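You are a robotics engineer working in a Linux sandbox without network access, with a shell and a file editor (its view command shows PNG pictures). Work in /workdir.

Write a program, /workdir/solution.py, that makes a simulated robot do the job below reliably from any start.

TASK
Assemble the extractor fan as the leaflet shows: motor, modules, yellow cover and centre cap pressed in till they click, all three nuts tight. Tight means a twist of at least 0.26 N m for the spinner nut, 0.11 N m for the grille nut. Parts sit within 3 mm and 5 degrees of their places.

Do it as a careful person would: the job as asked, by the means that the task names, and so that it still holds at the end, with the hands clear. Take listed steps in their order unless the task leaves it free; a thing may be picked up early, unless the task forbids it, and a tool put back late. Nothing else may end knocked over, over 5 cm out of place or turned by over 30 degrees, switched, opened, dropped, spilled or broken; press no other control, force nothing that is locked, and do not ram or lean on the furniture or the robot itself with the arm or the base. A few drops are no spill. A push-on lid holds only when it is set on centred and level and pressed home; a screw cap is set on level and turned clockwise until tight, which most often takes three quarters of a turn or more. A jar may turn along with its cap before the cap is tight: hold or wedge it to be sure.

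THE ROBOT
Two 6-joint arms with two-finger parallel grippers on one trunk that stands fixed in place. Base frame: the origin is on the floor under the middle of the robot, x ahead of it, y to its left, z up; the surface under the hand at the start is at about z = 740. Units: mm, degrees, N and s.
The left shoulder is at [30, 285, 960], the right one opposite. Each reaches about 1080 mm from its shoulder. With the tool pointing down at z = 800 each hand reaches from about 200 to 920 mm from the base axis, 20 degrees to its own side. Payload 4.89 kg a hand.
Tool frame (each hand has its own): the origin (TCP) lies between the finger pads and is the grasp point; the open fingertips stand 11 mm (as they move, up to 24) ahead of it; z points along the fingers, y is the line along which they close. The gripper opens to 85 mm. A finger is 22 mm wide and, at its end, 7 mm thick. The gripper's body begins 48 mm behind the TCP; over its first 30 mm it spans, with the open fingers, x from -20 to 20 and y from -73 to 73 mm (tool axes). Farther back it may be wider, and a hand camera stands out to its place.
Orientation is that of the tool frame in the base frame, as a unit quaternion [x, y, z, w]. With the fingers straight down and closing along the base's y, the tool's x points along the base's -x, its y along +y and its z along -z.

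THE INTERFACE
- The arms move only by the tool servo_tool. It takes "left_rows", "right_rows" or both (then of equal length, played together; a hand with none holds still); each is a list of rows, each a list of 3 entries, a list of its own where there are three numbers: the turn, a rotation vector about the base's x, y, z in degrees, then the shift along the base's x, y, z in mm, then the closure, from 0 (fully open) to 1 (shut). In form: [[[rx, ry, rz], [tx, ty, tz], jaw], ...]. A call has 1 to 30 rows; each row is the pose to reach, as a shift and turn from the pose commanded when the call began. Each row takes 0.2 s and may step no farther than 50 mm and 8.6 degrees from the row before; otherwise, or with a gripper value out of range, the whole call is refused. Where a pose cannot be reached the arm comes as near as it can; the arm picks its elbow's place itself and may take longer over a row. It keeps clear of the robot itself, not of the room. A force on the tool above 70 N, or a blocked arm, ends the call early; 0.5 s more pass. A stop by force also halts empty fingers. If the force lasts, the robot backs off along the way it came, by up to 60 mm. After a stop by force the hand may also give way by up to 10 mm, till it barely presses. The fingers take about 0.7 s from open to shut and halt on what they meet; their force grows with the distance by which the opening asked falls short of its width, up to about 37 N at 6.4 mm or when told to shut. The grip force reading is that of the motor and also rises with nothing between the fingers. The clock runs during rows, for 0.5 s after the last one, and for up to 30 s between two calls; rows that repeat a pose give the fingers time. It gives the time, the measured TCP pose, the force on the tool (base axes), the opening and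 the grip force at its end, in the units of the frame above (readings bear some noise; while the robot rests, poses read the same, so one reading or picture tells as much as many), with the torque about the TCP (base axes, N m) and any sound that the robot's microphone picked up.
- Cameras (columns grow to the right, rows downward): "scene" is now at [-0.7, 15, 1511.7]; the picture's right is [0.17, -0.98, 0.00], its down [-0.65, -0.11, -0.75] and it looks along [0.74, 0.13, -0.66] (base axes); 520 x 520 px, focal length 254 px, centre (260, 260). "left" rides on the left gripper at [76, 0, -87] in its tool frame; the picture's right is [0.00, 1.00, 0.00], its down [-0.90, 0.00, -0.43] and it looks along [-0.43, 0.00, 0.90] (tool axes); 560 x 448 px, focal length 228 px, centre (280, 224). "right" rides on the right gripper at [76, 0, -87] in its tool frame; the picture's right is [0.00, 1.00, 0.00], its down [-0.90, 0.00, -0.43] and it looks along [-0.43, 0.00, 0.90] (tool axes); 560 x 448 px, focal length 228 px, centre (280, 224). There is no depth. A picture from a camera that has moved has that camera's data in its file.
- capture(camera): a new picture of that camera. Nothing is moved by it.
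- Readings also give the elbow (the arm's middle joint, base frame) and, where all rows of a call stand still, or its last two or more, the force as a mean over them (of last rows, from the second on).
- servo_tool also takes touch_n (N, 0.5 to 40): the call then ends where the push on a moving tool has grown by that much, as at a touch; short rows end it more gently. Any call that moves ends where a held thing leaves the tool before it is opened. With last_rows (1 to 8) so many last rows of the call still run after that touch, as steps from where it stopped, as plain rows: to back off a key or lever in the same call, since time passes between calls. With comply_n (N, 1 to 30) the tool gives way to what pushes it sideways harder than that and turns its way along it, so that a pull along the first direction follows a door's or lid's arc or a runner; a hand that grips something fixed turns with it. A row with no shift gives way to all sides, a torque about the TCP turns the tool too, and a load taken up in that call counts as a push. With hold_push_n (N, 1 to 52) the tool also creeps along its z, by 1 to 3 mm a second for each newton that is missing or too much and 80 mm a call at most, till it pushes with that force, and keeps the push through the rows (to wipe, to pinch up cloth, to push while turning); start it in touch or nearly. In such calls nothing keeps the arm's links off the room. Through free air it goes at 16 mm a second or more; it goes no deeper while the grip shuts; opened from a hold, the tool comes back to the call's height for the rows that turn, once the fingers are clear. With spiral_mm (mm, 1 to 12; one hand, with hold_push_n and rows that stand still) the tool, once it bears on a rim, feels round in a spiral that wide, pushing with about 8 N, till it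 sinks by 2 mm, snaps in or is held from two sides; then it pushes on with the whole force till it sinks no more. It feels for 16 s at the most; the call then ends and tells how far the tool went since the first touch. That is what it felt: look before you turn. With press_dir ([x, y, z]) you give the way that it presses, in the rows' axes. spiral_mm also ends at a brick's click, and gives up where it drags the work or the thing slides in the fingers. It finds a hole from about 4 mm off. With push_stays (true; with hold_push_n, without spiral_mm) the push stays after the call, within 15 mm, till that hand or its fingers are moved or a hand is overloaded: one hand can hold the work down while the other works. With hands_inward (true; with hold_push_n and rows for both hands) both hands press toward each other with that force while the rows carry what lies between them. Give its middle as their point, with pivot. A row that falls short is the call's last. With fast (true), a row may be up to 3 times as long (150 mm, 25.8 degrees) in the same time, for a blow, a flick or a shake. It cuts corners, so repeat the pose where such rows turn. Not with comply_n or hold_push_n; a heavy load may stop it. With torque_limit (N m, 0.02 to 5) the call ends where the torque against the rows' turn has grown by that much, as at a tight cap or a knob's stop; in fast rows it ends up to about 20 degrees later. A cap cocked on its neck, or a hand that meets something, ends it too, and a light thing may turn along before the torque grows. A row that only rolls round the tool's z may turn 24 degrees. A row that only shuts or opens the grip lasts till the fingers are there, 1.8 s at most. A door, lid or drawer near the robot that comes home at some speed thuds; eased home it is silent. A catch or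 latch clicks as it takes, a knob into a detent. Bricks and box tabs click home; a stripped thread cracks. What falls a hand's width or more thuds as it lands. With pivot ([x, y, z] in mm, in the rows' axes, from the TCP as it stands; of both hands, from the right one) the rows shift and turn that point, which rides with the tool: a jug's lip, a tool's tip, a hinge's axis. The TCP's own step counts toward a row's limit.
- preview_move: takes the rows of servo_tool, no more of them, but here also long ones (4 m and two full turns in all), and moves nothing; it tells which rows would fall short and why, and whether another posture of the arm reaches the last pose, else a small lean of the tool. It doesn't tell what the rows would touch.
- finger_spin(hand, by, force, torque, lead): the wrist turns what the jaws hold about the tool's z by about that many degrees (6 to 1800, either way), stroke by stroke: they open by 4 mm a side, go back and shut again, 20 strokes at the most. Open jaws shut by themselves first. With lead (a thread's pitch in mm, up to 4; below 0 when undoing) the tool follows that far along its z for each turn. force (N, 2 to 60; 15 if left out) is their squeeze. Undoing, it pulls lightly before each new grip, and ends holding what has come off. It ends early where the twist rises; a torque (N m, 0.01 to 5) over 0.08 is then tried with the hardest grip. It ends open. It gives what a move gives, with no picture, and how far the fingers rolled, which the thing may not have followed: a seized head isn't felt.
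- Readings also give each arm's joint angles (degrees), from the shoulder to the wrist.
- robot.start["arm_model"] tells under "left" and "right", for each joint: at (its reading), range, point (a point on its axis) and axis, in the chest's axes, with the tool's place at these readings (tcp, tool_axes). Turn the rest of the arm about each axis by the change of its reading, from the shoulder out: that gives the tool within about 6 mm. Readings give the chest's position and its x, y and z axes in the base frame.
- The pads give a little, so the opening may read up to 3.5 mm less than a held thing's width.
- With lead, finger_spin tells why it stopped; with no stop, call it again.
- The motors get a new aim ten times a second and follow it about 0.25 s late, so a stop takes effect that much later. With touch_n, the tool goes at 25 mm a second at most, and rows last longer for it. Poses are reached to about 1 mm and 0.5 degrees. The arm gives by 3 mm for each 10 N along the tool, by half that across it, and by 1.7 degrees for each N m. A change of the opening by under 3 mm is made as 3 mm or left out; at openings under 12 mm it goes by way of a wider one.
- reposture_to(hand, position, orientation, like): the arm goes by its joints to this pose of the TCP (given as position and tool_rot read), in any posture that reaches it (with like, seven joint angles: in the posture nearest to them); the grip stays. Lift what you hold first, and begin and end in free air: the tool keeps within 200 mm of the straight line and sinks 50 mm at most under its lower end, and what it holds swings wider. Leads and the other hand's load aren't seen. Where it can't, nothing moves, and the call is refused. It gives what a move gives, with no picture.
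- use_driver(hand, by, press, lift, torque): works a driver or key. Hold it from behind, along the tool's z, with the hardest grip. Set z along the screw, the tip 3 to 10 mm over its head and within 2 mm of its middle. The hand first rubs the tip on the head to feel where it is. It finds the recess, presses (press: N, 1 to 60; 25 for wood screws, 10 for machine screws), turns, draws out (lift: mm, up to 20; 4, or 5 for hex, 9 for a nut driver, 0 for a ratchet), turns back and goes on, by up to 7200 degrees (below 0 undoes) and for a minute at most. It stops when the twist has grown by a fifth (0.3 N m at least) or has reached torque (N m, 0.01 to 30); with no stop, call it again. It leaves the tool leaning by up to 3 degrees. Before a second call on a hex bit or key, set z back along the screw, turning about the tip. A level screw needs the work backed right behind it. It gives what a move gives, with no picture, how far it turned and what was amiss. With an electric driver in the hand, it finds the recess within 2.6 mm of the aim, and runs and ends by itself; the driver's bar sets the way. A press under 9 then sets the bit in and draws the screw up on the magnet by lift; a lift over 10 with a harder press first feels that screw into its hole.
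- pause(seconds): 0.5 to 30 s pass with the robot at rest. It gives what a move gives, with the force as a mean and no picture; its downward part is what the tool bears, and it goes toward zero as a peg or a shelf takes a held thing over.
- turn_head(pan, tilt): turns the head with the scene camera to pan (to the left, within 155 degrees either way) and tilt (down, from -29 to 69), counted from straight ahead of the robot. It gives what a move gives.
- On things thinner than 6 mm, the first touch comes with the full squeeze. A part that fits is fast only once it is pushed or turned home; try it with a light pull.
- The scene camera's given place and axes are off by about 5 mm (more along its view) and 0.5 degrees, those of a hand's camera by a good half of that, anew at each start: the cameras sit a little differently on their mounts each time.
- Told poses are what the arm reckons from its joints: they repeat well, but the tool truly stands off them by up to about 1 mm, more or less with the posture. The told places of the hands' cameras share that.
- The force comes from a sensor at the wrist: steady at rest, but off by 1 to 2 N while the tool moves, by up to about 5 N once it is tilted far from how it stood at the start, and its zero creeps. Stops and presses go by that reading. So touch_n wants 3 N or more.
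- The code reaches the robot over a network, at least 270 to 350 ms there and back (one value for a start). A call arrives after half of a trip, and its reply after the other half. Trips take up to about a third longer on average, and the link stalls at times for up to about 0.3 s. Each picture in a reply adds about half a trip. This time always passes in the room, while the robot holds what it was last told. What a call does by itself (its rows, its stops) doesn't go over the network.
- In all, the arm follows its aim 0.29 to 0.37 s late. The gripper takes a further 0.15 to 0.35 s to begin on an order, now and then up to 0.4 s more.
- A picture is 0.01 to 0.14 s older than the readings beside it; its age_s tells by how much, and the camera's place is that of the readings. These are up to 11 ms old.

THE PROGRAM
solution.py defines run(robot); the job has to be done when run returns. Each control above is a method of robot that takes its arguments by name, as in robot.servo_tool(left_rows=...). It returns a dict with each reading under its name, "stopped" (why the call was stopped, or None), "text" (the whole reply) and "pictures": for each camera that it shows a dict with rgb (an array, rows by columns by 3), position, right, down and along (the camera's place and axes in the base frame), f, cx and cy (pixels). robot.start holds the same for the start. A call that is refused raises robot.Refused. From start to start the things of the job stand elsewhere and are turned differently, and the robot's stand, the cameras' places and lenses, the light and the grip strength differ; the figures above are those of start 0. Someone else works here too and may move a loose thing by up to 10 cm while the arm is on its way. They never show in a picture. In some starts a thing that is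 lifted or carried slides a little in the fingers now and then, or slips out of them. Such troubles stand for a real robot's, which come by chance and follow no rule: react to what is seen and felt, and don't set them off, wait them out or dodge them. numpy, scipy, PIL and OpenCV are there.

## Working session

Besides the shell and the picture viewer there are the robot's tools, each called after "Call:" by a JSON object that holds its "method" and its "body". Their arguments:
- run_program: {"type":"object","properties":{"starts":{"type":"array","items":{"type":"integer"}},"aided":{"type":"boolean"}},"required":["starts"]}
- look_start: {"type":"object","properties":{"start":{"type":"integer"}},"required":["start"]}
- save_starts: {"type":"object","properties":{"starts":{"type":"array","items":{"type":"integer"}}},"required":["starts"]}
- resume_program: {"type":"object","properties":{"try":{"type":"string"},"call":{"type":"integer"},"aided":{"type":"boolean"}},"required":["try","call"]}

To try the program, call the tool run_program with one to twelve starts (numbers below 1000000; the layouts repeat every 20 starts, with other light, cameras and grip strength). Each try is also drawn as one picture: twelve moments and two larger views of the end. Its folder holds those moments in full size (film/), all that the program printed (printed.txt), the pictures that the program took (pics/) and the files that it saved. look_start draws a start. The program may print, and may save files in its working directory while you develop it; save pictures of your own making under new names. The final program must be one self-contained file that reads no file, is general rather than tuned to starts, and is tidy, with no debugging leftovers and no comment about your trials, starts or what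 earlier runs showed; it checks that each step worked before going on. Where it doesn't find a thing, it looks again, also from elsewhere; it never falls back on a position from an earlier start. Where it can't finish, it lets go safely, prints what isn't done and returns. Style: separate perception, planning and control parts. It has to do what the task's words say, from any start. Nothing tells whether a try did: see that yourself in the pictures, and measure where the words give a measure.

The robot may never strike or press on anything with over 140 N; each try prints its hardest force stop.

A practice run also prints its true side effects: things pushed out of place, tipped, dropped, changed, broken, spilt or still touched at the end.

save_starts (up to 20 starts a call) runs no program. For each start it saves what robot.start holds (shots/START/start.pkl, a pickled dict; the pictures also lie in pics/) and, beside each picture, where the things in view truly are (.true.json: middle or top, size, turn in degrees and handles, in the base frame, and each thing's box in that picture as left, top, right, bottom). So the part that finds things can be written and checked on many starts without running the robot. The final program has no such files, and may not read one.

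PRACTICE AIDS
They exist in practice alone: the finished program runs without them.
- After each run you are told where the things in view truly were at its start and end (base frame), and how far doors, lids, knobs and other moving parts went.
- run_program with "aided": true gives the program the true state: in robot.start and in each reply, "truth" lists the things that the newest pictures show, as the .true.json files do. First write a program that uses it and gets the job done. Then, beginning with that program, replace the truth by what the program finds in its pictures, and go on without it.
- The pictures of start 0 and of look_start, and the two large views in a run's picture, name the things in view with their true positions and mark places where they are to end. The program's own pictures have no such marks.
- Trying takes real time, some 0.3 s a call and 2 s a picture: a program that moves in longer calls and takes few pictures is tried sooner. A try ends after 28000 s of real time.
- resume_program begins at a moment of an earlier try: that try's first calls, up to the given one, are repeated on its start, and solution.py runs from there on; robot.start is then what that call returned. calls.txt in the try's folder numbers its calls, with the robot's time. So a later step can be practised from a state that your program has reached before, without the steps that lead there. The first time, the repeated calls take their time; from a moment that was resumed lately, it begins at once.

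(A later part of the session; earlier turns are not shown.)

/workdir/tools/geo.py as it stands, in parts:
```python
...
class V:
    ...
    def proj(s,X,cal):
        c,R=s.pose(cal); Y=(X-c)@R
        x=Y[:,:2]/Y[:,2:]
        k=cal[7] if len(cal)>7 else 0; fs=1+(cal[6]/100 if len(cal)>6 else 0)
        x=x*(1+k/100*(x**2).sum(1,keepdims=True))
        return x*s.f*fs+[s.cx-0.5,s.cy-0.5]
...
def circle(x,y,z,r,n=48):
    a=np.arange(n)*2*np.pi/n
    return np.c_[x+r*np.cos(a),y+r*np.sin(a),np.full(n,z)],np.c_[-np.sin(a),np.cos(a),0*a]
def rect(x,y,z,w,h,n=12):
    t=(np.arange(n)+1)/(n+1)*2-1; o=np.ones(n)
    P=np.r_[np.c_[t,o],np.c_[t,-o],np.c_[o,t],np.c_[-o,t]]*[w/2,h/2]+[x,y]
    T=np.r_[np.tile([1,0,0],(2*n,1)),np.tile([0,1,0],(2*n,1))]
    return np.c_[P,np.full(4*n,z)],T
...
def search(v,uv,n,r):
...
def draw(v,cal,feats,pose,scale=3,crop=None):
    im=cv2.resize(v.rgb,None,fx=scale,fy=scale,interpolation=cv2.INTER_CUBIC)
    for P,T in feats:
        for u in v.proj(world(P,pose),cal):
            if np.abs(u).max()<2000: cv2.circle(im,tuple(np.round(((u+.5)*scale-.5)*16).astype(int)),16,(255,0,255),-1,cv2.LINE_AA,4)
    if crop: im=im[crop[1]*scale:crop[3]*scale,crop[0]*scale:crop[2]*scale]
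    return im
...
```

View /workdir/tmp/a.png

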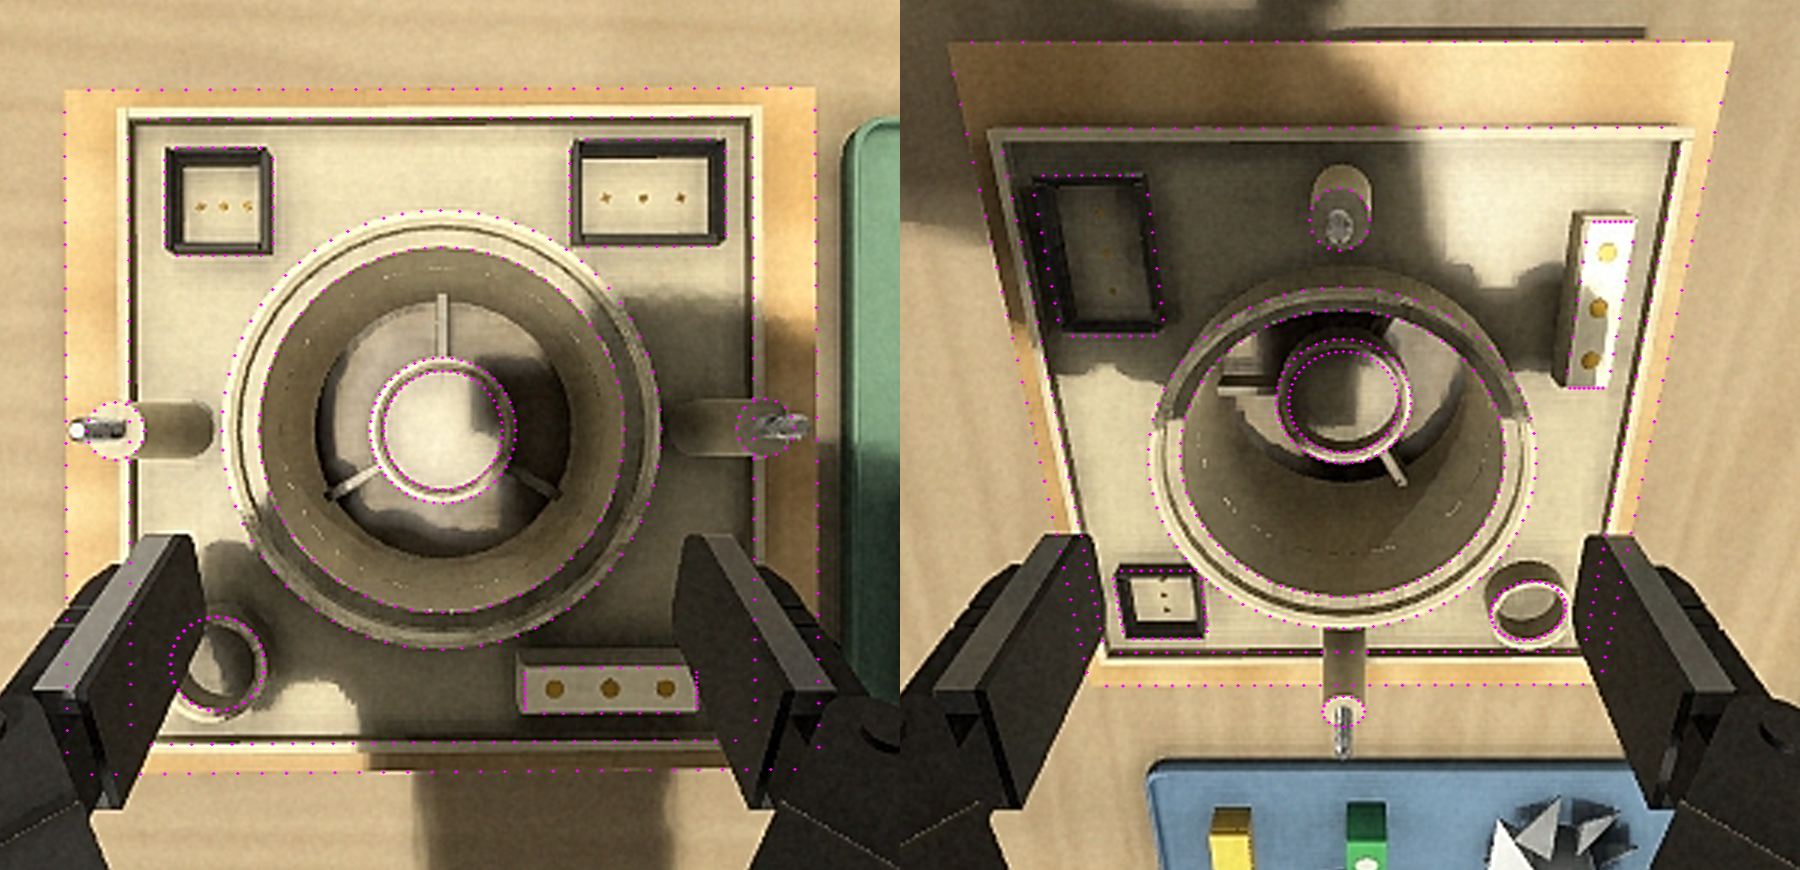

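```bash
cd /workdir; cat > tools/fitp.py <<'E'
import sys; sys.path.insert(0,'/workdir/tools')
from geo import *
from PIL import Image
def run(vs,par,model,stages,show,mask):
    def stack(p):
        F=model(p); return np.vstack([f[0] for f in F.values()]),np.vstack([f[1] for f in F.values()]),np.concatenate([[k]*len(f[0]) for k,f in F.items()])
    def cal(p): return np.array([p[k] for k in 'cx cy cz rx ry rz'.split()],float)
    for free,r in stages:
        P,T,lab=stack(par); obs=[]
        for v in vs:
            uv=v.proj(P,cal(par)); t=v.proj(P+.1*T,cal(par))-uv; t/=np.linalg.norm(t,axis=1,keepdims=True); n=np.c_[-t[:,1],t[:,0]]
            d,ok,b=search(v,uv,n,r); ij=np.clip(uv.round().astype(int),0,[559,447]); ok&=(mask[ij[:,1],ij[:,0]]==0)&(np.abs(uv-ij).max(1)<1)
            obs.append((ok,(uv+n*d[:,None])[ok],n[ok]))
        def res(x):
            p=dict(par,**dict(zip(free,x))); W=stack(p)[0]
            return np.concatenate([((v.proj(W[ok],cal(p))-q)*n).sum(1) for v,(ok,q,n) in zip(vs,obs)])
        s=least_squares(res,[par[k] for k in free],loss='cauchy',f_scale=.3,max_nfev=15); par.update(zip(free,s.x))
        L=np.concatenate([lab[ok] for ok,q,n in obs])
    print({str(k):round(float(np.median(np.abs(s.fun[L==k]))),2) for k in dict.fromkeys(L)}); print({k:round(float(v),1) for k,v in par.items()})
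    return [draw(vs[k],cal(par),model(par).values(),(0,0,0),sc,c) for k,c,sc in show]
def mk(fs):
    st=np.stack([V(f).im.mean(2) for f in fs]); mask=(np.sort(st,0)[-2]<70).astype(np.uint8); mask[:250]=0; return cv2.dilate(mask,np.ones((9,9)))
D='/workdir/runs/003_start5/'
vs=[V(D+f'green_{k}.pkl') for k in range(4)]+[V(D+f'hous_{k}.pkl') for k in (0,4)]
par=dict(cx=1.5,cy=1.62,cz=-1.08,rx=.22,ry=.16,rz=.03,sx=660,sy=370,sr=49.5,sz=747,kr=23,ki=19,kz=763,gx=825,gy=370,gz=793,gw=188,hx=73,hr=3.5,vr=57,br=19,bz=812,b2r=21,b2z=804)
def model(p): return dict(s=circle(p['sx'],p['sy'],p['sz'],p['sr']),k=circle(p['sx'],p['sy'],p['kz'],p['kr']),ki=circle(p['sx'],p['sy'],p['kz'],p['ki']),
  g=rect(p['gx'],p['gy'],p['gz'],p['gw'],p['gw'],20),h1=circle(p['gx'],p['gy']+p['hx'],p['gz'],p['hr'],12),h2=circle(p['gx'],p['gy']-p['hx'],p['gz'],p['hr'],12),v=circle(p['gx'],p['gy'],p['gz'],p['vr']),b=circle(p['gx'],p['gy'],p['bz'],p['br'],24))
fr=[k for k in par if k[0] not in'cr' and 'b2' not in k]
ims=run(vs,par,model,[(['sx','sy','gx','gy','gz','kz'],4),(fr,3),(fr,2),(fr,1.5)],[(1,(200,150,360,300),5),(3,(200,150,360,300),5)],mk([D+f'hous_{k}.pkl' for k in range(8)]))
ims[1]=cv2.resize(vs[3].rgb[150:300,200:360],None,fx=5,fy=5,interpolation=cv2.INTER_CUBIC)
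ims[0]=cv2.resize(vs[5].rgb[260:340,470:555],(800,750),interpolation=cv2.INTER_CUBIC)
Image.fromarray(np.hstack([i[::-1,::-1] for i in ims])).save('/workdir/tmp/a.png')
vs=[V(D+f'blue_{k}.pkl') for k in range(9)]
par=dict(cx=0,cy=0,cz=0,rx=0,ry=0,rz=0,ir=15,iz=776,ih=3.3,mr=20,mz=780,spr=11,spz=756,cpr=21,cpz=755,kr=9.5,kz=776,nr=11.5,nz=757,nh=3,tz=768,tw=36,th=22,vw=55,vh=21,vz=761,ox=0,oy=0)
def model(p): 
    return dict(i=circle(835,-189,p['iz'],p['ir'],24),ih=circle(835,-189,p['iz'],p['ih'],12),m=circle(848,-346,p['mz'],p['mr'],24),sp=circle(773,-356,p['spz'],p['spr'],24),cp=circle(773,-281,p['cpz'],p['cpr'],24),
   k=circle(713,-321,p['kz'],p['kr'],24),n=circle(648,-276,p['nz'],p['nr'],24),n2=circle(648,-351,p['nz'],p['nr'],24),nh=circle(648,-276,p['nz'],p['nh'],12),t=rect(723,-171,p['tz'],p['th'],p['tw'],8),v=rect(648,-186,p['vz'],p['vh'],p['vw'],8))
fr=[k for k in par if k[0]!='o']
ims=run(vs,par,model,[(fr[:6],5),(fr[:6],3),(fr,3),(fr,2),(fr,1.5)],[(7,(30,10,400,300),4)],mk([D+f'blue_{k}.pkl' for k in range(9)]))
Image.fromarray(np.hstack([i[::-1,::-1] for i in ims])).save('/workdir/tmp/b.png')
E
time python3 tools/fitp.py
```

```text
{'s': 0.24, 'k': 0.22, 'ki': 0.16, 'g': 0.2, 'h1': 0.2, 'h2': 0.17, 'v': 0.2, 'b': 0.19}
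{'cx': 1.5, 'cy': 1.6, 'cz': -1.1, 'rx': 0.2, 'ry': 0.2, 'rz': 0.0, 'sx': 659.9, 'sy': 370.6, 'sr': 50.6, 'sz': 745.4, 'kr': 22.8, 'ki': 19.5, 'kz': 764.1, 'gx': 824.7, 'gy': 370.3, 'gz': 793.3, 'gw': 187.2, 'hx': 72.9, 'hr': 3.1, 'vr': 57.3, 'br': 20.2, 'bz': 813.9, 'b2r': 21.0, 'b2z': 804.0}
{'i': 0.3, 'ih': 0.24, 'm': 0.2, 'sp': 0.18, 'cp': 0.12, 'k': 0.13, 'n': 0.12, 'n2': 0.13, 'nh': 0.2, 't': 0.2, 'v': 0.19}
{'cx': 1.8, 'cy': 0.5, 'cz': 1.4, 'rx': -0.4, 'ry': -0.1, 'rz': -0.4, 'ir': 16.2, 'iz': 775.0, 'ih': 2.8, 'mr': 18.8, 'mz': 777.8, 'spr': 11.0, 'spz': 753.7, 'cpr': 20.9, 'cpz': 753.4, 'kr': 8.6, 'kz': 775.8, 'nr': 12.1, 'nz': 756.6, 'nh': 2.8, 'tz': 767.7, 'tw': 35.2, 'th': 20.9, 'vw': 54.7, 'vh': 20.6, 'vz': 760.5, 'ox': 0.0, 'oy': 0.0}
real	0m6.793s
user	0m8.917s
sys	0m0.459s
```

View /workdir/tmp/a.png

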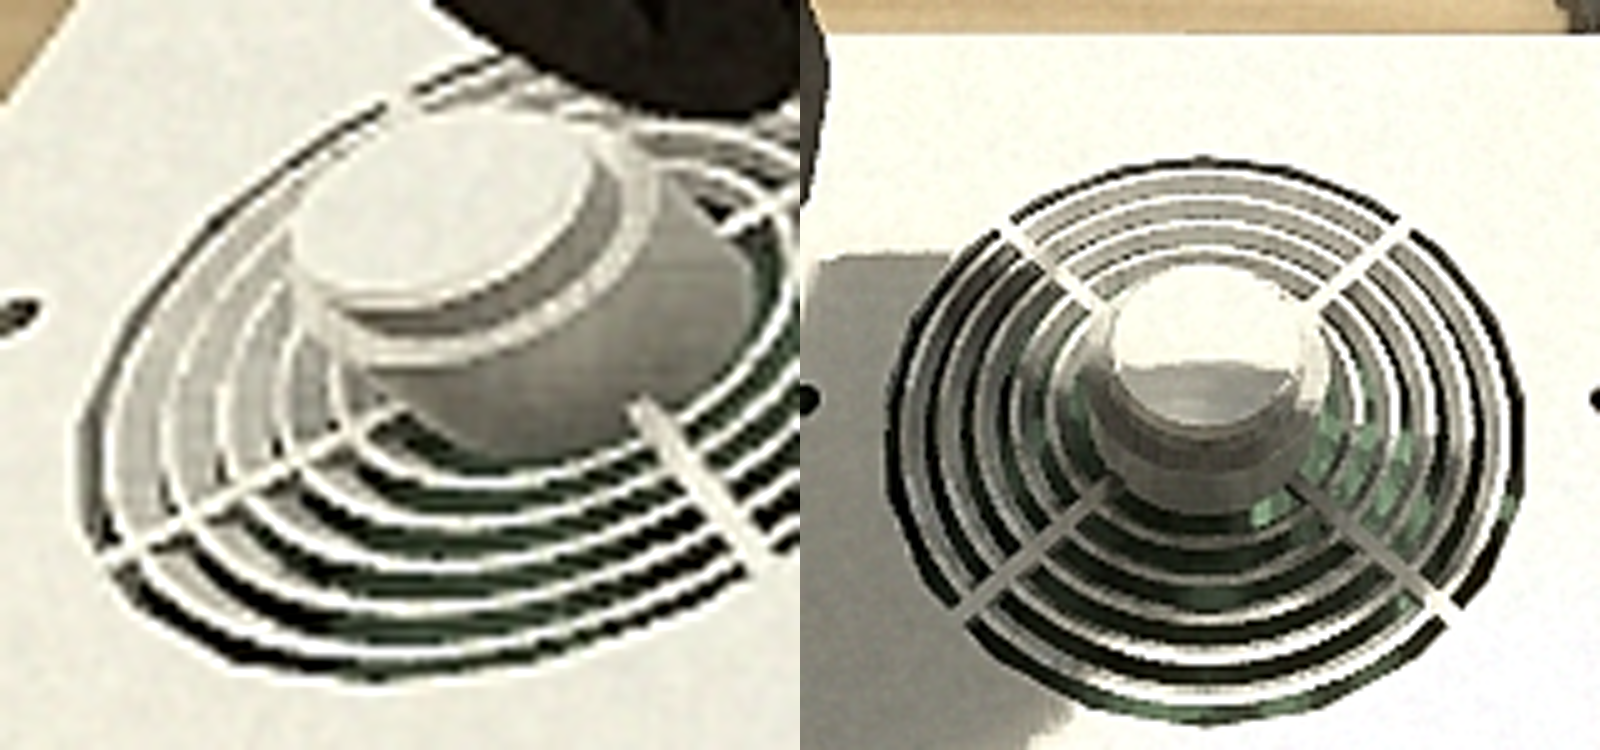

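View /workdir/tmp/b.png

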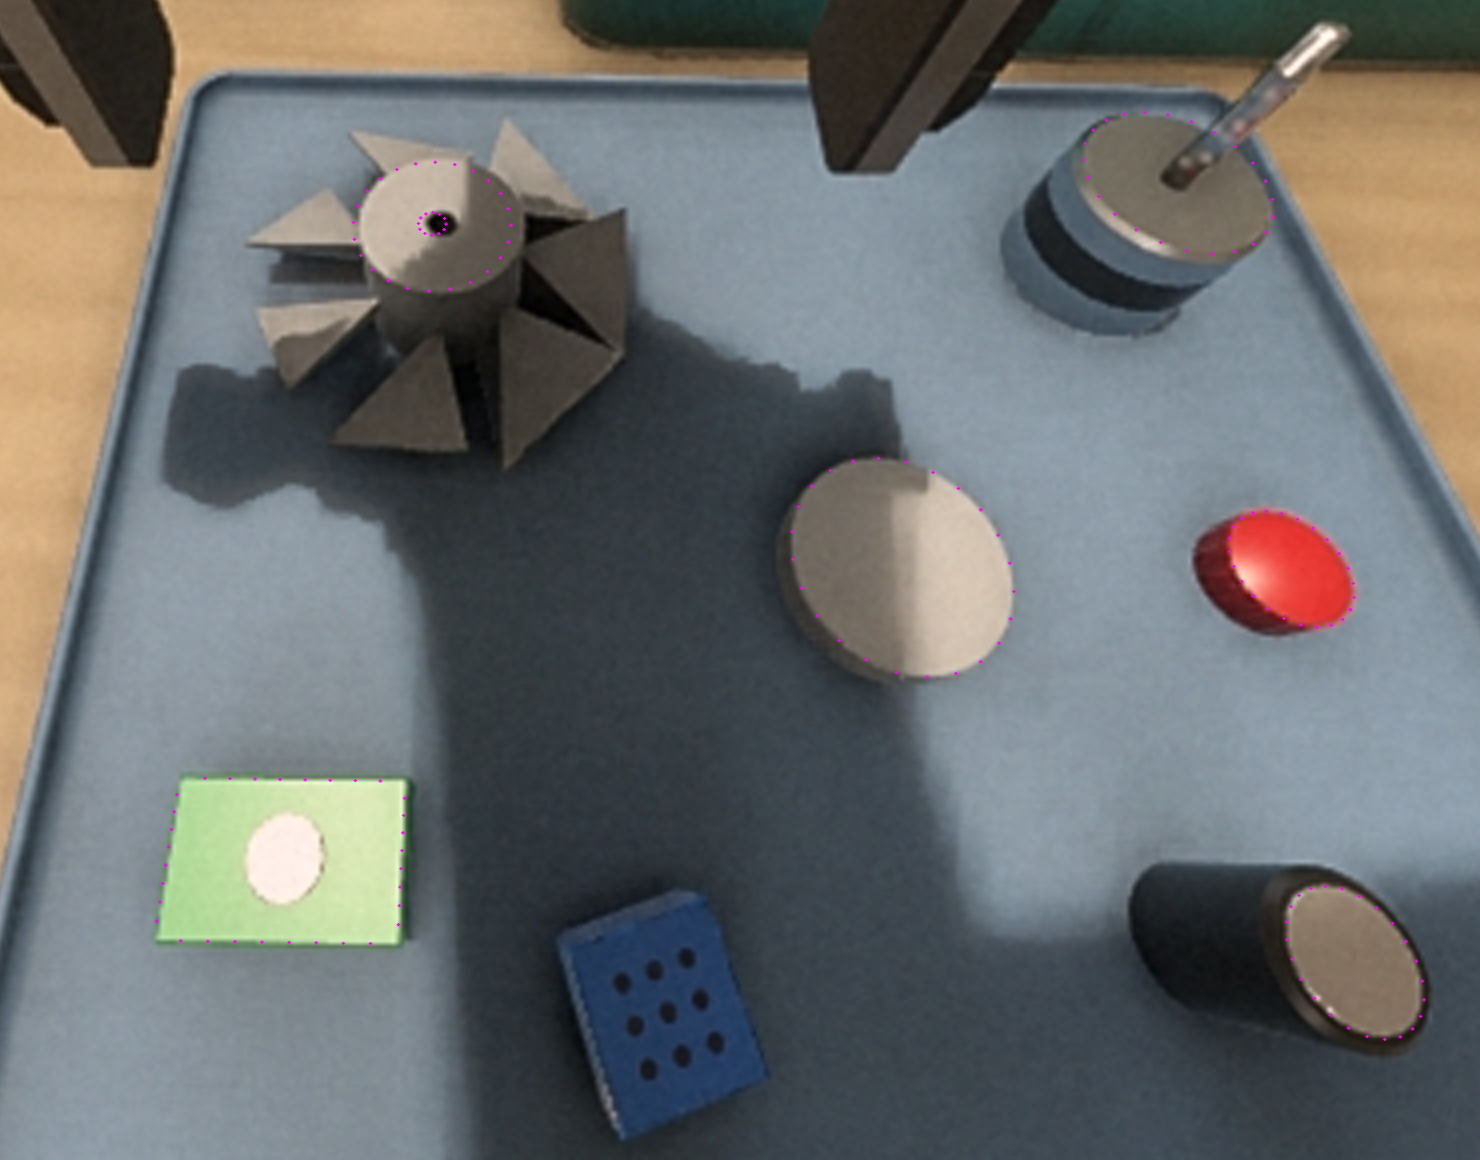

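```bash
cd /workdir
cat > dev/base.py <<'E'
import numpy as np, pickle, json
from scipy.spatial.transform import Rotation as Rot
from PIL import Image
CAM_P=np.array([76,0,-87.]); 
STD=('t:','left_','right_','chest','head pan','left joints','right joints','truth','pictures')
def down(yaw=0,pitch=0):
    return Rot.from_euler('z',yaw,degrees=True)*Rot.from_euler('y',-pitch,degrees=True)*Rot.from_quat([0,1,0,0])
def tip(w): return 11+np.sqrt(57.3**2-(w/2-5.2)**2)-43.5
def jaw_for(w): return float(np.clip(1-w/85,0,1))
def wrap(a,m=360): return (a+m/2)%m-m/2
class Arm:
    def __init__(s,robot,hand):
        s.r=robot; s.h=hand; s.take(robot.start); s.jaw=jaw_for(s.gap) if robot.start[hand+'_finger_force']<8 else 1.0
    def take(s,rep):
        s.rep=rep
        s.p=np.array(rep[s.h+'_position'],float); s.R=Rot.from_quat(rep[s.h+'_tool_rot'])
        s.gap=rep[s.h+'_finger_gap']; s.F=np.array(rep[s.h+'_ft_force']); s.T=np.array(rep[s.h+'_ft_torque'])
        return rep
    def log(s,tag):
        rep=s.rep
        ex=[l for l in rep['text'].split('\n') if not l.startswith(STD)]
        x=s.R.apply([-1,0,0])
        print(f"t={rep['t']} {tag} p={s.p.tolist()} yaw={np.degrees(np.arctan2(x[1],x[0])):.1f} F={s.F.tolist()} T={s.T.tolist()} gap={s.gap} gf={rep[s.h+'_finger_force']}",ex or '')
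    def servo(s,rows,tag='',**k):
        rep=s.take(s.r.servo_tool(**{s.h+'_rows':rows},**k))
        if k or rep['stopped'] or tag or any(not l.startswith(STD) for l in rep['text'].split('\n')): s.log(tag+str(k or ''))
        return rep
    def move(s,p=None,R=None,jaw=None,step=35,rstep=8,hold=0,**k):
        p=s.p if p is None else np.array(p,float); R=s.R if R is None else R
        if jaw is not None: s.jaw=jaw
        while True:
            dp=p-s.p; rv=(R*s.R.inv()).as_rotvec(degrees=True)
            n=max(1,int(np.ceil(max(np.linalg.norm(dp)/step,np.linalg.norm(rv)/rstep))))
            m=min(n,30-hold)
            rows=[[(rv*i/n).tolist(),(dp*i/n).tolist(),s.jaw] for i in range(1,m+1)]
            if m==n: rows+= [rows[-1]]*hold
            rep=s.servo(rows,**k)
            if m==n or rep['stopped']: return rep
    def fine(s,p,R,**k):
        s.move(p,R,hold=1,**k); e=s.p-p
        s.move(p,R,hold=1); print('    fine',e.round(1),(s.p-p).round(1),(s.R*R.inv()).as_rotvec(degrees=True).round(2))
    def grip(s,jaw,tag='grip'):
        s.jaw=jaw; return s.servo([[[0,0,0],[0,0,0],jaw]],tag=tag)
    def push(s,f,n=5,**k):
        return s.servo([[[0,0,0],[0,0,0],s.jaw]]*n,hold_push_n=f,**k)
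    def spin(s,**k):
        rep=s.take(s.r.finger_spin(hand=s.h,**k)); s.log('spin'+str(k)); s.jaw=jaw_for(s.gap); return rep
    def cam_to(s,c,R,**k):
        return s.move(np.array(c)-R.apply(CAM_P),R,**k)
    def snap(s,name):
        rep=s.take(s.r.capture(camera=s.h)); P=rep['pictures'][s.h]
        pickle.dump(dict(pic=P,p=s.p,q=s.R.as_quat(),truth=rep.get('truth'),gap=s.gap),open(name+'.pkl','wb'))
        Image.fromarray(P['rgb']).save(name+'.png')
        return rep
def truth(rep,name):
    return [x for x in rep['truth'] if x['name']==name]
def show(rep,*names):
    for n in names:
        for t in truth(rep,n): print('    TRUE',n,t['centre'],t.get('yaw'),t.get('tilt'),t.get('foot_top_z'),{k:v for k,v in t.items() if k not in('name','centre','size','yaw','tilt','foot_top_z','box')})
def hxy(H,x,y):
    a=np.radians(H['yaw']); return np.array(H['centre'][:2])+[x*np.cos(a)-y*np.sin(a),x*np.sin(a)+y*np.cos(a)]
def pick(A,t,w,ztip,yaw,tag,carry=905):
    xy=t['centre'][:2]; R=down(yaw)
    A.move([*A.p[:2],max(A.p[2],carry)])
    A.move([*xy,carry],R,jaw=jaw_for(w+20))
    A.fine([*xy,ztip+tip(w)],R)
    A.grip(1.0)
    A.move([*xy,carry],R,step=25,tag='lifted')
    show(A.snap(tag+'_lift'),t['name'])
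E
cat dev/base.py > solution.py; cat >> solution.py <<'E'
def run(robot):
    L=Arm(robot,'left'); A=Arm(robot,'right'); S=robot.start
    H=truth(S,'fan housing')[0]; c=hxy(H,0,0)
    L.move([500,380,1050],down())
    pick(A,truth(S,'fan motor')[0],6,780,0,'motor',935)
    A.move([*c,935],down(0)); show(A.snap('motor_over'),'fan motor')
    A.fine([*c,778.4+36+tip(6)+4],down(0))
    A.move(A.p-[0,0,30],step=2,touch_n=4)
    show(A.snap('motor_touch'),'fan motor')
    A.push(10); A.push(20); A.push(35)
    show(A.snap('motor_in'),'fan motor','fan housing')
    A.grip(jaw_for(20)); A.move(A.p+[0,0,100],tag='up')
    show(A.snap('motor_after'),'fan motor','fan housing')
    pick(A,truth(S,'fan impeller')[0],32,764,0,'imp',925)
    A.move([*c,925],down(0)); show(A.snap('imp_over'),'fan impeller')
    A.fine([*c,848+20+tip(32)],down(0))
    A.move(A.p-[0,0,55],step=2,touch_n=4)
    show(A.snap('imp_touch'),'fan impeller')
    A.push(12,spiral_mm=3)
    show(A.snap('imp_in'),'fan impeller','fan motor')
E
```

```text
(no output)
```

Call:
{"method": "run_program", "body": {"starts": [3], "aided": true}}

```text
start 3: the program crashed; ended at 14 s after 8 calls; force stops 0; side effects: xf motor is still touched; picture: runs/004_start3/film.png
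truly, at the start (base frame, mm): fan housing middle [580.0, 50.0, 802.0], turned -24.0 degrees; fan impeller middle [713.0, -233.0, 760.0], turned -92.0 degrees; motor capacitor middle [586.0, -360.0, 760.0], turned -92.0 degrees; insect screen middle [560.0, 320.0, 753.0], turned -90.0 degrees; front grille middle [725.0, 320.0, 778.0], turned -90.0 degrees; fan motor middle [720.0, -389.0, 782.0], turned -92.0 degrees; spinner nut middle [645.0, -397.0, 750.0], turned -92.0 degrees; timer module middle [601.0, -210.0, 756.0], turned -92.0 degrees; humidity sensor middle [606.0, -269.0, 756.0], turned -79.0 degrees; terminal cover middle [526.0, -223.0, 752.0], turned -92.0 degrees; grille nut middle [523.0, -313.0, 750.0], turned -92.0 degrees; grille nut middle [520.0, -388.0, 750.0], turned -92.0 degrees; centre cap middle [648.0, -322.0, 750.0], turned -92.0 degrees; module tray middle [628.0, -301.0, 745.0], turned -92.0 degrees; green parts tray middle [665.0, 320.0, 745.0], turned -90.0 degrees; yellow t-shirt middle [933.0, -405.0, 776.0], its own corners (two of the hem, then the upper outer ends) [[854.0, -410.0, 745.0], [926.0, -402.0, 745.0], [983.0, -504.0, 745.0], [878.0, -329.0, 745.0]], the middle of its top edge [1017.0, -428.0, 749.0], 21% lying open
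truly, at the end (base frame, mm): fan housing middle [580.0, 50.0, 802.0], turned -24.0 degrees; fan impeller middle [713.0, -233.0, 760.0], turned -92.0 degrees; motor capacitor middle [586.0, -360.0, 760.0], turned -92.0 degrees; insect screen middle [560.0, 320.0, 753.0], turned -90.0 degrees; front grille middle [725.0, 320.0, 778.0], turned -90.0 degrees; fan motor middle [720.0, -389.0, 911.0], turned -91.0 degrees; spinner nut middle [645.0, -397.0, 750.0], turned -92.0 degrees; timer module middle [601.0, -210.0, 756.0], turned -92.0 degrees; humidity sensor middle [606.0, -269.0, 756.0], turned -79.0 degrees; terminal cover middle [526.0, -223.0, 752.0], turned -92.0 degrees; grille nut middle [523.0, -313.0, 750.0], turned -92.0 degrees; grille nut middle [520.0, -388.0, 750.0], turned -92.0 degrees; centre cap middle [648.0, -322.0, 750.0], turned -92.0 degrees; module tray middle [628.0, -301.0, 745.0], turned -92.0 degrees; yellow t-shirt middle [933.0, -405.0, 776.0], its own corners (two of the hem, then the upper outer ends) [[854.0, -410.0, 745.0], [926.0, -402.0, 745.0], [983.0, -504.0, 745.0], [878.0, -329.0, 745.0]], the middle of its top edge [1017.0, -428.0, 749.0], 21% lying open; small washing tub middle [930.0, -415.0, 785.0], turned -90.0 degrees
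    fine [-0.2 -0.4  0.3] [-0.2  0.5  0.3] [-0.34  0.   -0.34]
t=11.4 grip p=[719.8, -388.6, 805.1] yaw=-0.3 F=[0.1, -0.1, -0.2] T=[0.03, 0.0, 0.0] gap=5.9 gf=31.9 
t=13.6 lifted p=[719.5, -388.7, 934.1] yaw=0.2 F=[-0.1, 0.2, -1.9] T=[-0.02, -0.02, -0.01] gap=5.9 gf=31.9 
Traceback (most recent call last):
  File "solution.py", line 74, in run
    pick(A,truth(S,'fan motor')[0],6,780,0,'motor',935)
    ~~~~^^^^^^^^^^^^^^^^^^^^^^^^^^^^^^^^^^^^^^^^^^^^^^^
  File "solution.py", line 69, in pick
    show(A.snap(tag+'_lift'),t['name'])
         ~~~~~~^^^^^^^^^^^^^
  File "solution.py", line 51, in snap
    rep=s.take(s.r.capture(camera=s.h)); P=rep['pictures'][s.h]
  File "solution.py", line 16, in take
    s.p=np.array(rep[s.h+'_position'],float); s.R=Rot.from_quat(rep[s.h+'_tool_rot'])
                 ~~~^^^^^^^^^^^^^^^^^
KeyError: 'right_position'
```

```bash
cd /workdir; sed -i "s/rep=s.take(s.r.capture(camera=s.h)); P/rep=s.r.capture(camera=s.h); P/" dev/base.py solution.py
```

```text
(no output)
```

Call:
{"method": "run_program", "body": {"starts": [3], "aided": true}}

```text
start 3: the program ran to its end; ended at 82 s after 36 calls; force stops 0; side effects: xf wheel is still touched; picture: runs/005_start3/film.png
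truly, at the start (base frame, mm): fan housing middle [580.0, 50.0, 802.0], turned -24.0 degrees; fan impeller middle [713.0, -233.0, 760.0], turned -92.0 degrees; motor capacitor middle [586.0, -360.0, 760.0], turned -92.0 degrees; insect screen middle [560.0, 320.0, 753.0], turned -90.0 degrees; front grille middle [725.0, 320.0, 778.0], turned -90.0 degrees; fan motor middle [720.0, -389.0, 782.0], turned -92.0 degrees; spinner nut middle [645.0, -397.0, 750.0], turned -92.0 degrees; timer module middle [601.0, -210.0, 756.0], turned -92.0 degrees; humidity sensor middle [606.0, -269.0, 756.0], turned -79.0 degrees; terminal cover middle [526.0, -223.0, 752.0], turned -92.0 degrees; grille nut middle [523.0, -313.0, 750.0], turned -92.0 degrees; grille nut middle [520.0, -388.0, 750.0], turned -92.0 degrees; centre cap middle [648.0, -322.0, 750.0], turned -92.0 degrees; module tray middle [628.0, -301.0, 745.0], turned -92.0 degrees; green parts tray middle [665.0, 320.0, 745.0], turned -90.0 degrees; yellow t-shirt middle [933.0, -405.0, 776.0], its own corners (two of the hem, then the upper outer ends) [[854.0, -410.0, 745.0], [926.0, -402.0, 745.0], [983.0, -504.0, 745.0], [878.0, -329.0, 745.0]], the middle of its top edge [1017.0, -428.0, 749.0], 21% lying open
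truly, at the end (base frame, mm): fan housing middle [580.0, 48.0, 802.0], turned -23.0 degrees; fan impeller middle [580.0, 48.0, 816.0], turned -92.0 degrees; insect screen middle [560.0, 320.0, 753.0], turned -90.0 degrees; front grille middle [725.0, 320.0, 778.0], turned -90.0 degrees; fan motor middle [580.0, 48.0, 804.0], turned -92.0 degrees; timer module middle [601.0, -210.0, 756.0], turned -92.0 degrees; humidity sensor middle [606.0, -269.0, 756.0], turned -79.0 degrees; terminal cover middle [526.0, -223.0, 752.0], turned -92.0 degrees; grille nut middle [523.0, -313.0, 750.0], turned -92.0 degrees; centre cap middle [648.0, -322.0, 750.0], turned -92.0 degrees; green parts tray middle [665.0, 320.0, 745.0], turned -90.0 degrees; fan leaflet middle [944.0, -41.0, 873.0], turned -88.0 degrees; module tray middle [628.0, -301.0, 745.0], turned -92.0 degrees
 -389.0, 911.0] -91.0 0 [873.0, 949.0] {}
    TRUE fan motor [581.0, 49.0, 912.0] -92.0 0 [874.0, 950.0] {}
    fine [ 0.3 -0.1  0.4] [ 0.4 -0.2 -0.1] [-0.11 -0.11  0.23]
t=24.4 {'touch_n': 4} p=[579.4, 50.1, 835.4] yaw=0.2 F=[-0.3, 0.3, -0.9] T=[-0.07, 0.05, 0.01] gap=5.9 gf=31.7 ["stopped in row 6 (right hand): the force on the tool changed by as much as was asked; the commanded pose now lies on the row's line, as far along as the tool got"]
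    TRUE fan motor [580.0, 50.0, 812.0] -91.0 0 [774.0, 850.0] {}
t=27.3 {'hold_push_n': 10} p=[579.8, 50.2, 828.3] yaw=0.1 F=[-2.1, -0.9, 9.3] T=[-0.14, 0.19, 0.0] gap=5.9 gf=31.4 
t=29.3 {'hold_push_n': 20} p=[580.9, 50.3, 826.4] yaw=0.1 F=[-2.0, -2.0, 15.9] T=[-0.19, 0.1, -0.01] gap=5.9 gf=31.8 
t=31.4 {'hold_push_n': 35} p=[580.1, 50.2, 824.4] yaw=0.2 F=[-8.2, -5.2, 32.7] T=[-0.3, 0.34, 0.02] gap=5.9 gf=31.7 ['heard: snap']
    TRUE fan motor [580.0, 50.0, 804.0] -92.0 0 [766.0, 842.0] {}
    TRUE fan housing [580.0, 50.0, 802.0] -24.0 0 [740.0, 864.0] {}
t=34.7 grip p=[581.1, 50.4, 824.4] yaw=0.2 F=[0.0, 0.4, 0.8] T=[-0.05, 0.01, 0.0] gap=19.9 gf=0.0 
t=36.4 up p=[579.6, 50.3, 908.8] yaw=0.2 F=[-1.3, 0.0, -0.3] T=[-0.01, -0.19, -0.02] gap=19.9 gf=0.0 
    TRUE fan motor [581.0, 50.0, 804.0] -92.0 0 [766.0, 842.0] {}
    TRUE fan housing [581.0, 50.0, 802.0] -24.0 0 [740.0, 864.0] {}
    fine [-0.7  0.1 -0.3] [ 0.8  0.3 -0.1] [ 0.23  0.34 -0.34]
t=47.0 grip p=[713.8, -232.6, 787.9] yaw=-0.3 F=[0.1, -0.2, 0.4] T=[0.04, 0.01, 0.01] gap=32.8 gf=32.8 
t=49.2 lifted p=[712.4, -232.8, 925.6] yaw=0.2 F=[0.0, 0.0, -0.3] T=[-0.01, 0.0, -0.01] gap=32.8 gf=32.9 
    TRUE fan impeller [711.0, -231.0, 897.0] -91.0 0 [881.0, 914.0] {}
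    TRUE fan impeller [579.0, 51.0, 896.0] -91.0 1 [880.0, 913.0] {}
    fine [ 0.9 -0.5  0. ] [-0.1  0.6 -0.1] [0.   0.34 0.23]
t=59.2 {'touch_n': 4} p=[580.7, 50.7, 883.0] yaw=0.2 F=[0.3, 0.4, 0.1] T=[-0.06, 0.04, -0.02] gap=32.8 gf=32.6 ["stopped in row 8 (right hand): the force on the tool changed by as much as was asked; the commanded pose now lies on the row's line, as far along as the tool got"]
    TRUE fan impeller [580.0, 52.0, 856.0] -91.0 0 [839.0, 872.0] {}
t=81.1 {'hold_push_n': 12, 'spiral_mm': 3} p=[581.1, 47.0, 843.9] yaw=-1.1 F=[3.0, 3.9, 5.8] T=[-0.01, 0.01, 0.01] gap=32.8 gf=32.8 ['the right tool went since the first touch: [1.1, -3.1, -0.2]']
    TRUE fan impeller [580.0, 48.0, 816.0] -92.0 0 [800.0, 832.0] {}
    TRUE fan motor [580.0, 48.0, 804.0] -92.0 0 [766.0, 842.0] {}
```

```bash
cd /workdir; D=runs/005_start3; python3 - <<'E'
from PIL import Image
D='/workdir/runs/005_start3/'
fs=['motor_lift','motor_over','motor_in','imp_lift','imp_over','imp_in']
W=Image.new('RGB',(3*600,2*600))
for k,f in enumerate(fs): W.paste(Image.open(D+f+'.png').crop((160,140,400,380)).rotate(180).resize((600,600),Image.LANCZOS),((k%3)*600,(k//3)*600))
W.save('/workdir/tmp/a.png')
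E
cat $D/calls.txt | tail -8
```

```text
29 53.1 s servo_tool
30 53.4 s capture
31 55.3 s servo_tool
32 56.8 s servo_tool
33 59.2 s servo_tool
34 59.6 s capture
35 81.1 s servo_tool
36 81.5 s capture
```

View /workdir/tmp/a.png

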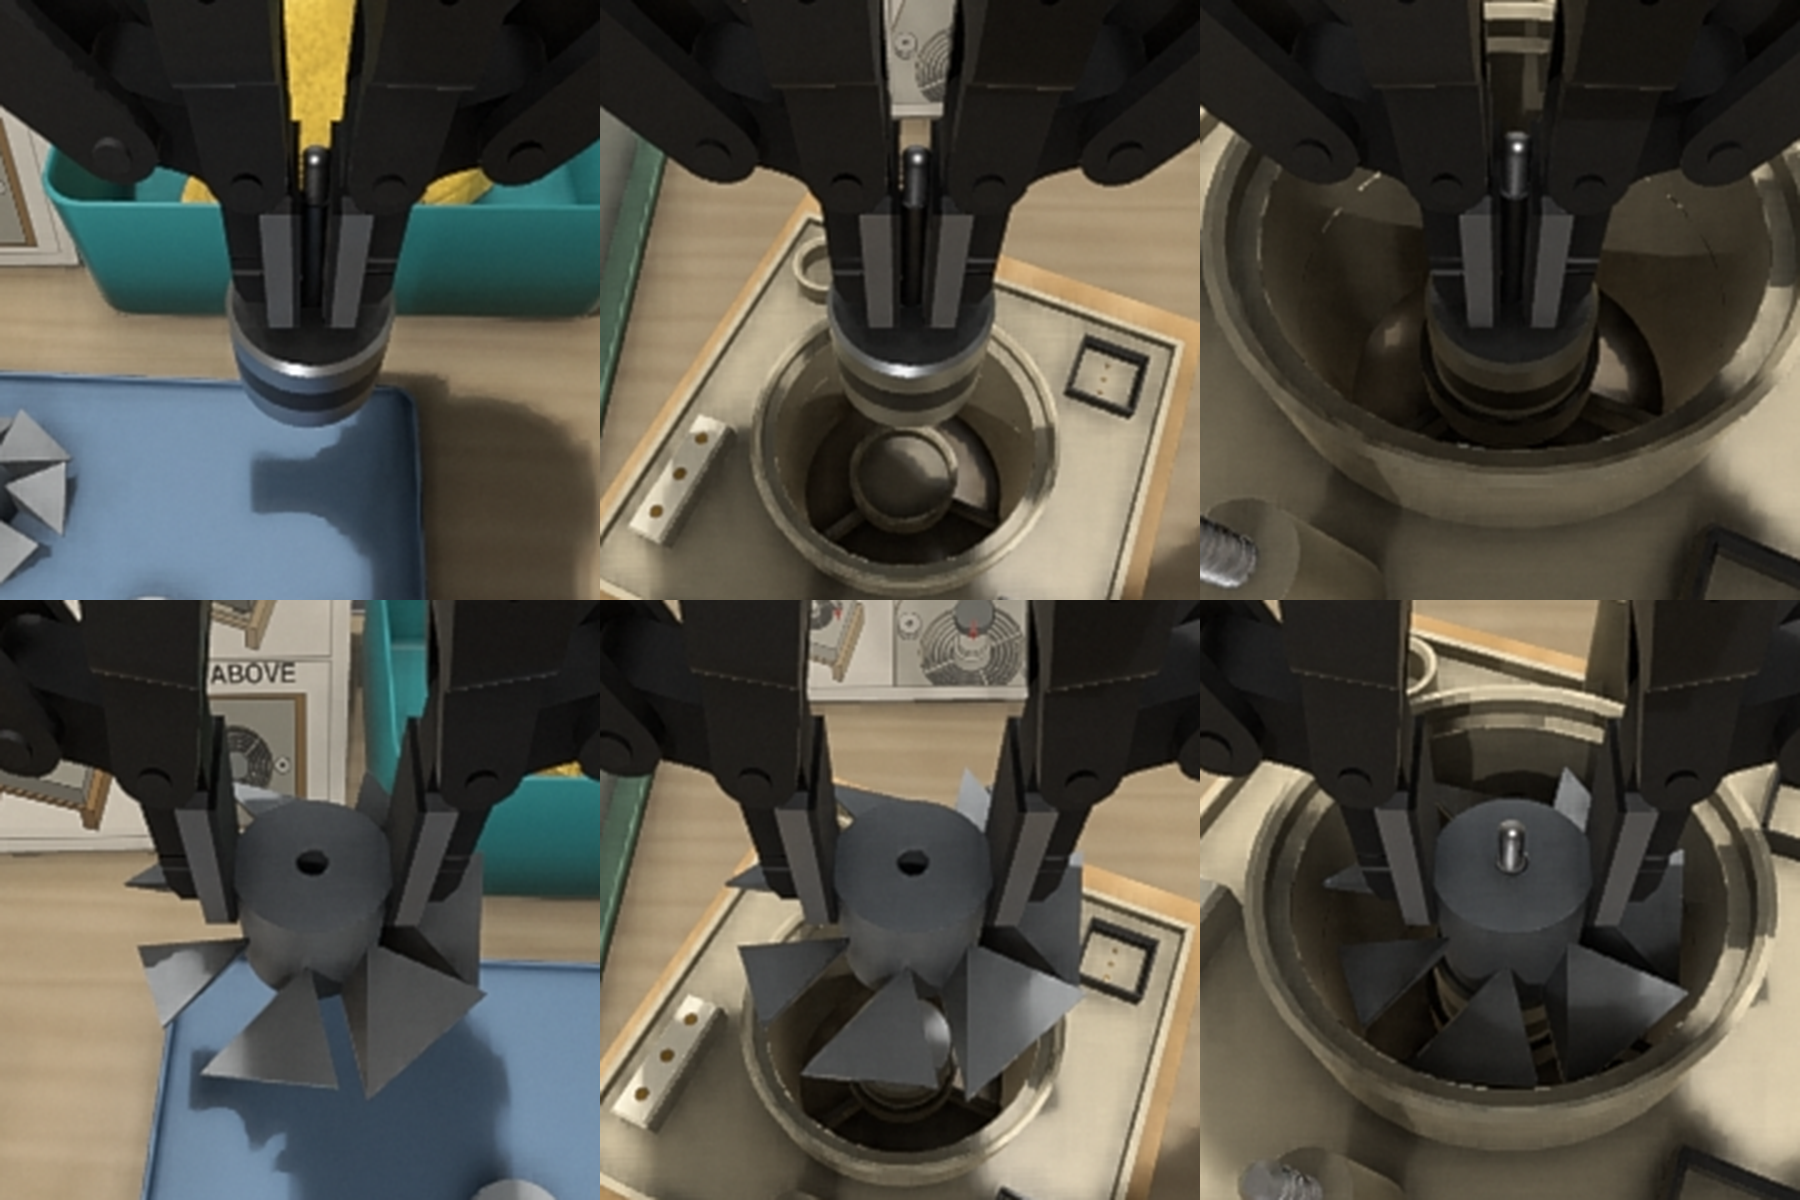

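```bash
cd /workdir; cat dev/base.py > solution.py; cat >> solution.py <<'E'
def run(robot):
    rep=robot.pause(seconds=0.5); robot.start=dict(robot.start,**{k:v for k,v in rep.items() if k not in('truth','pictures')})
    L=Arm(robot,'left'); A=Arm(robot,'right')
    A.grip(jaw_for(44)); A.move(A.p+[0,0,80],tag='up')
    S=A.snap('imp_after'); show(S,'fan impeller','fan housing'); c=np.array(truth(S,'fan motor')[0]['centre'][:2])
    pick(A,dict(name='spinner nut',centre=[645,-397]),22,746.5,0,'spin',900)
    A.move([*c,900],down(0)); show(A.snap('spin_over'),'spinner nut')
    A.fine([*c,846+2.5+tip(22)],down(0))
    A.move(A.p-[0,0,16],step=1.5,touch_n=4)
    show(A.snap('spin_touch'),'spinner nut')
    A.push(6)
    show(A.snap('spin_push'),'spinner nut')
    for i in range(4):
        A.spin(by=360,force=15,lead=1.0,torque=0.2)
        show(A.snap(f'spin_{i}'),'spinner nut','fan impeller','fan motor','fan housing')
E
```

```text
(no output)
```

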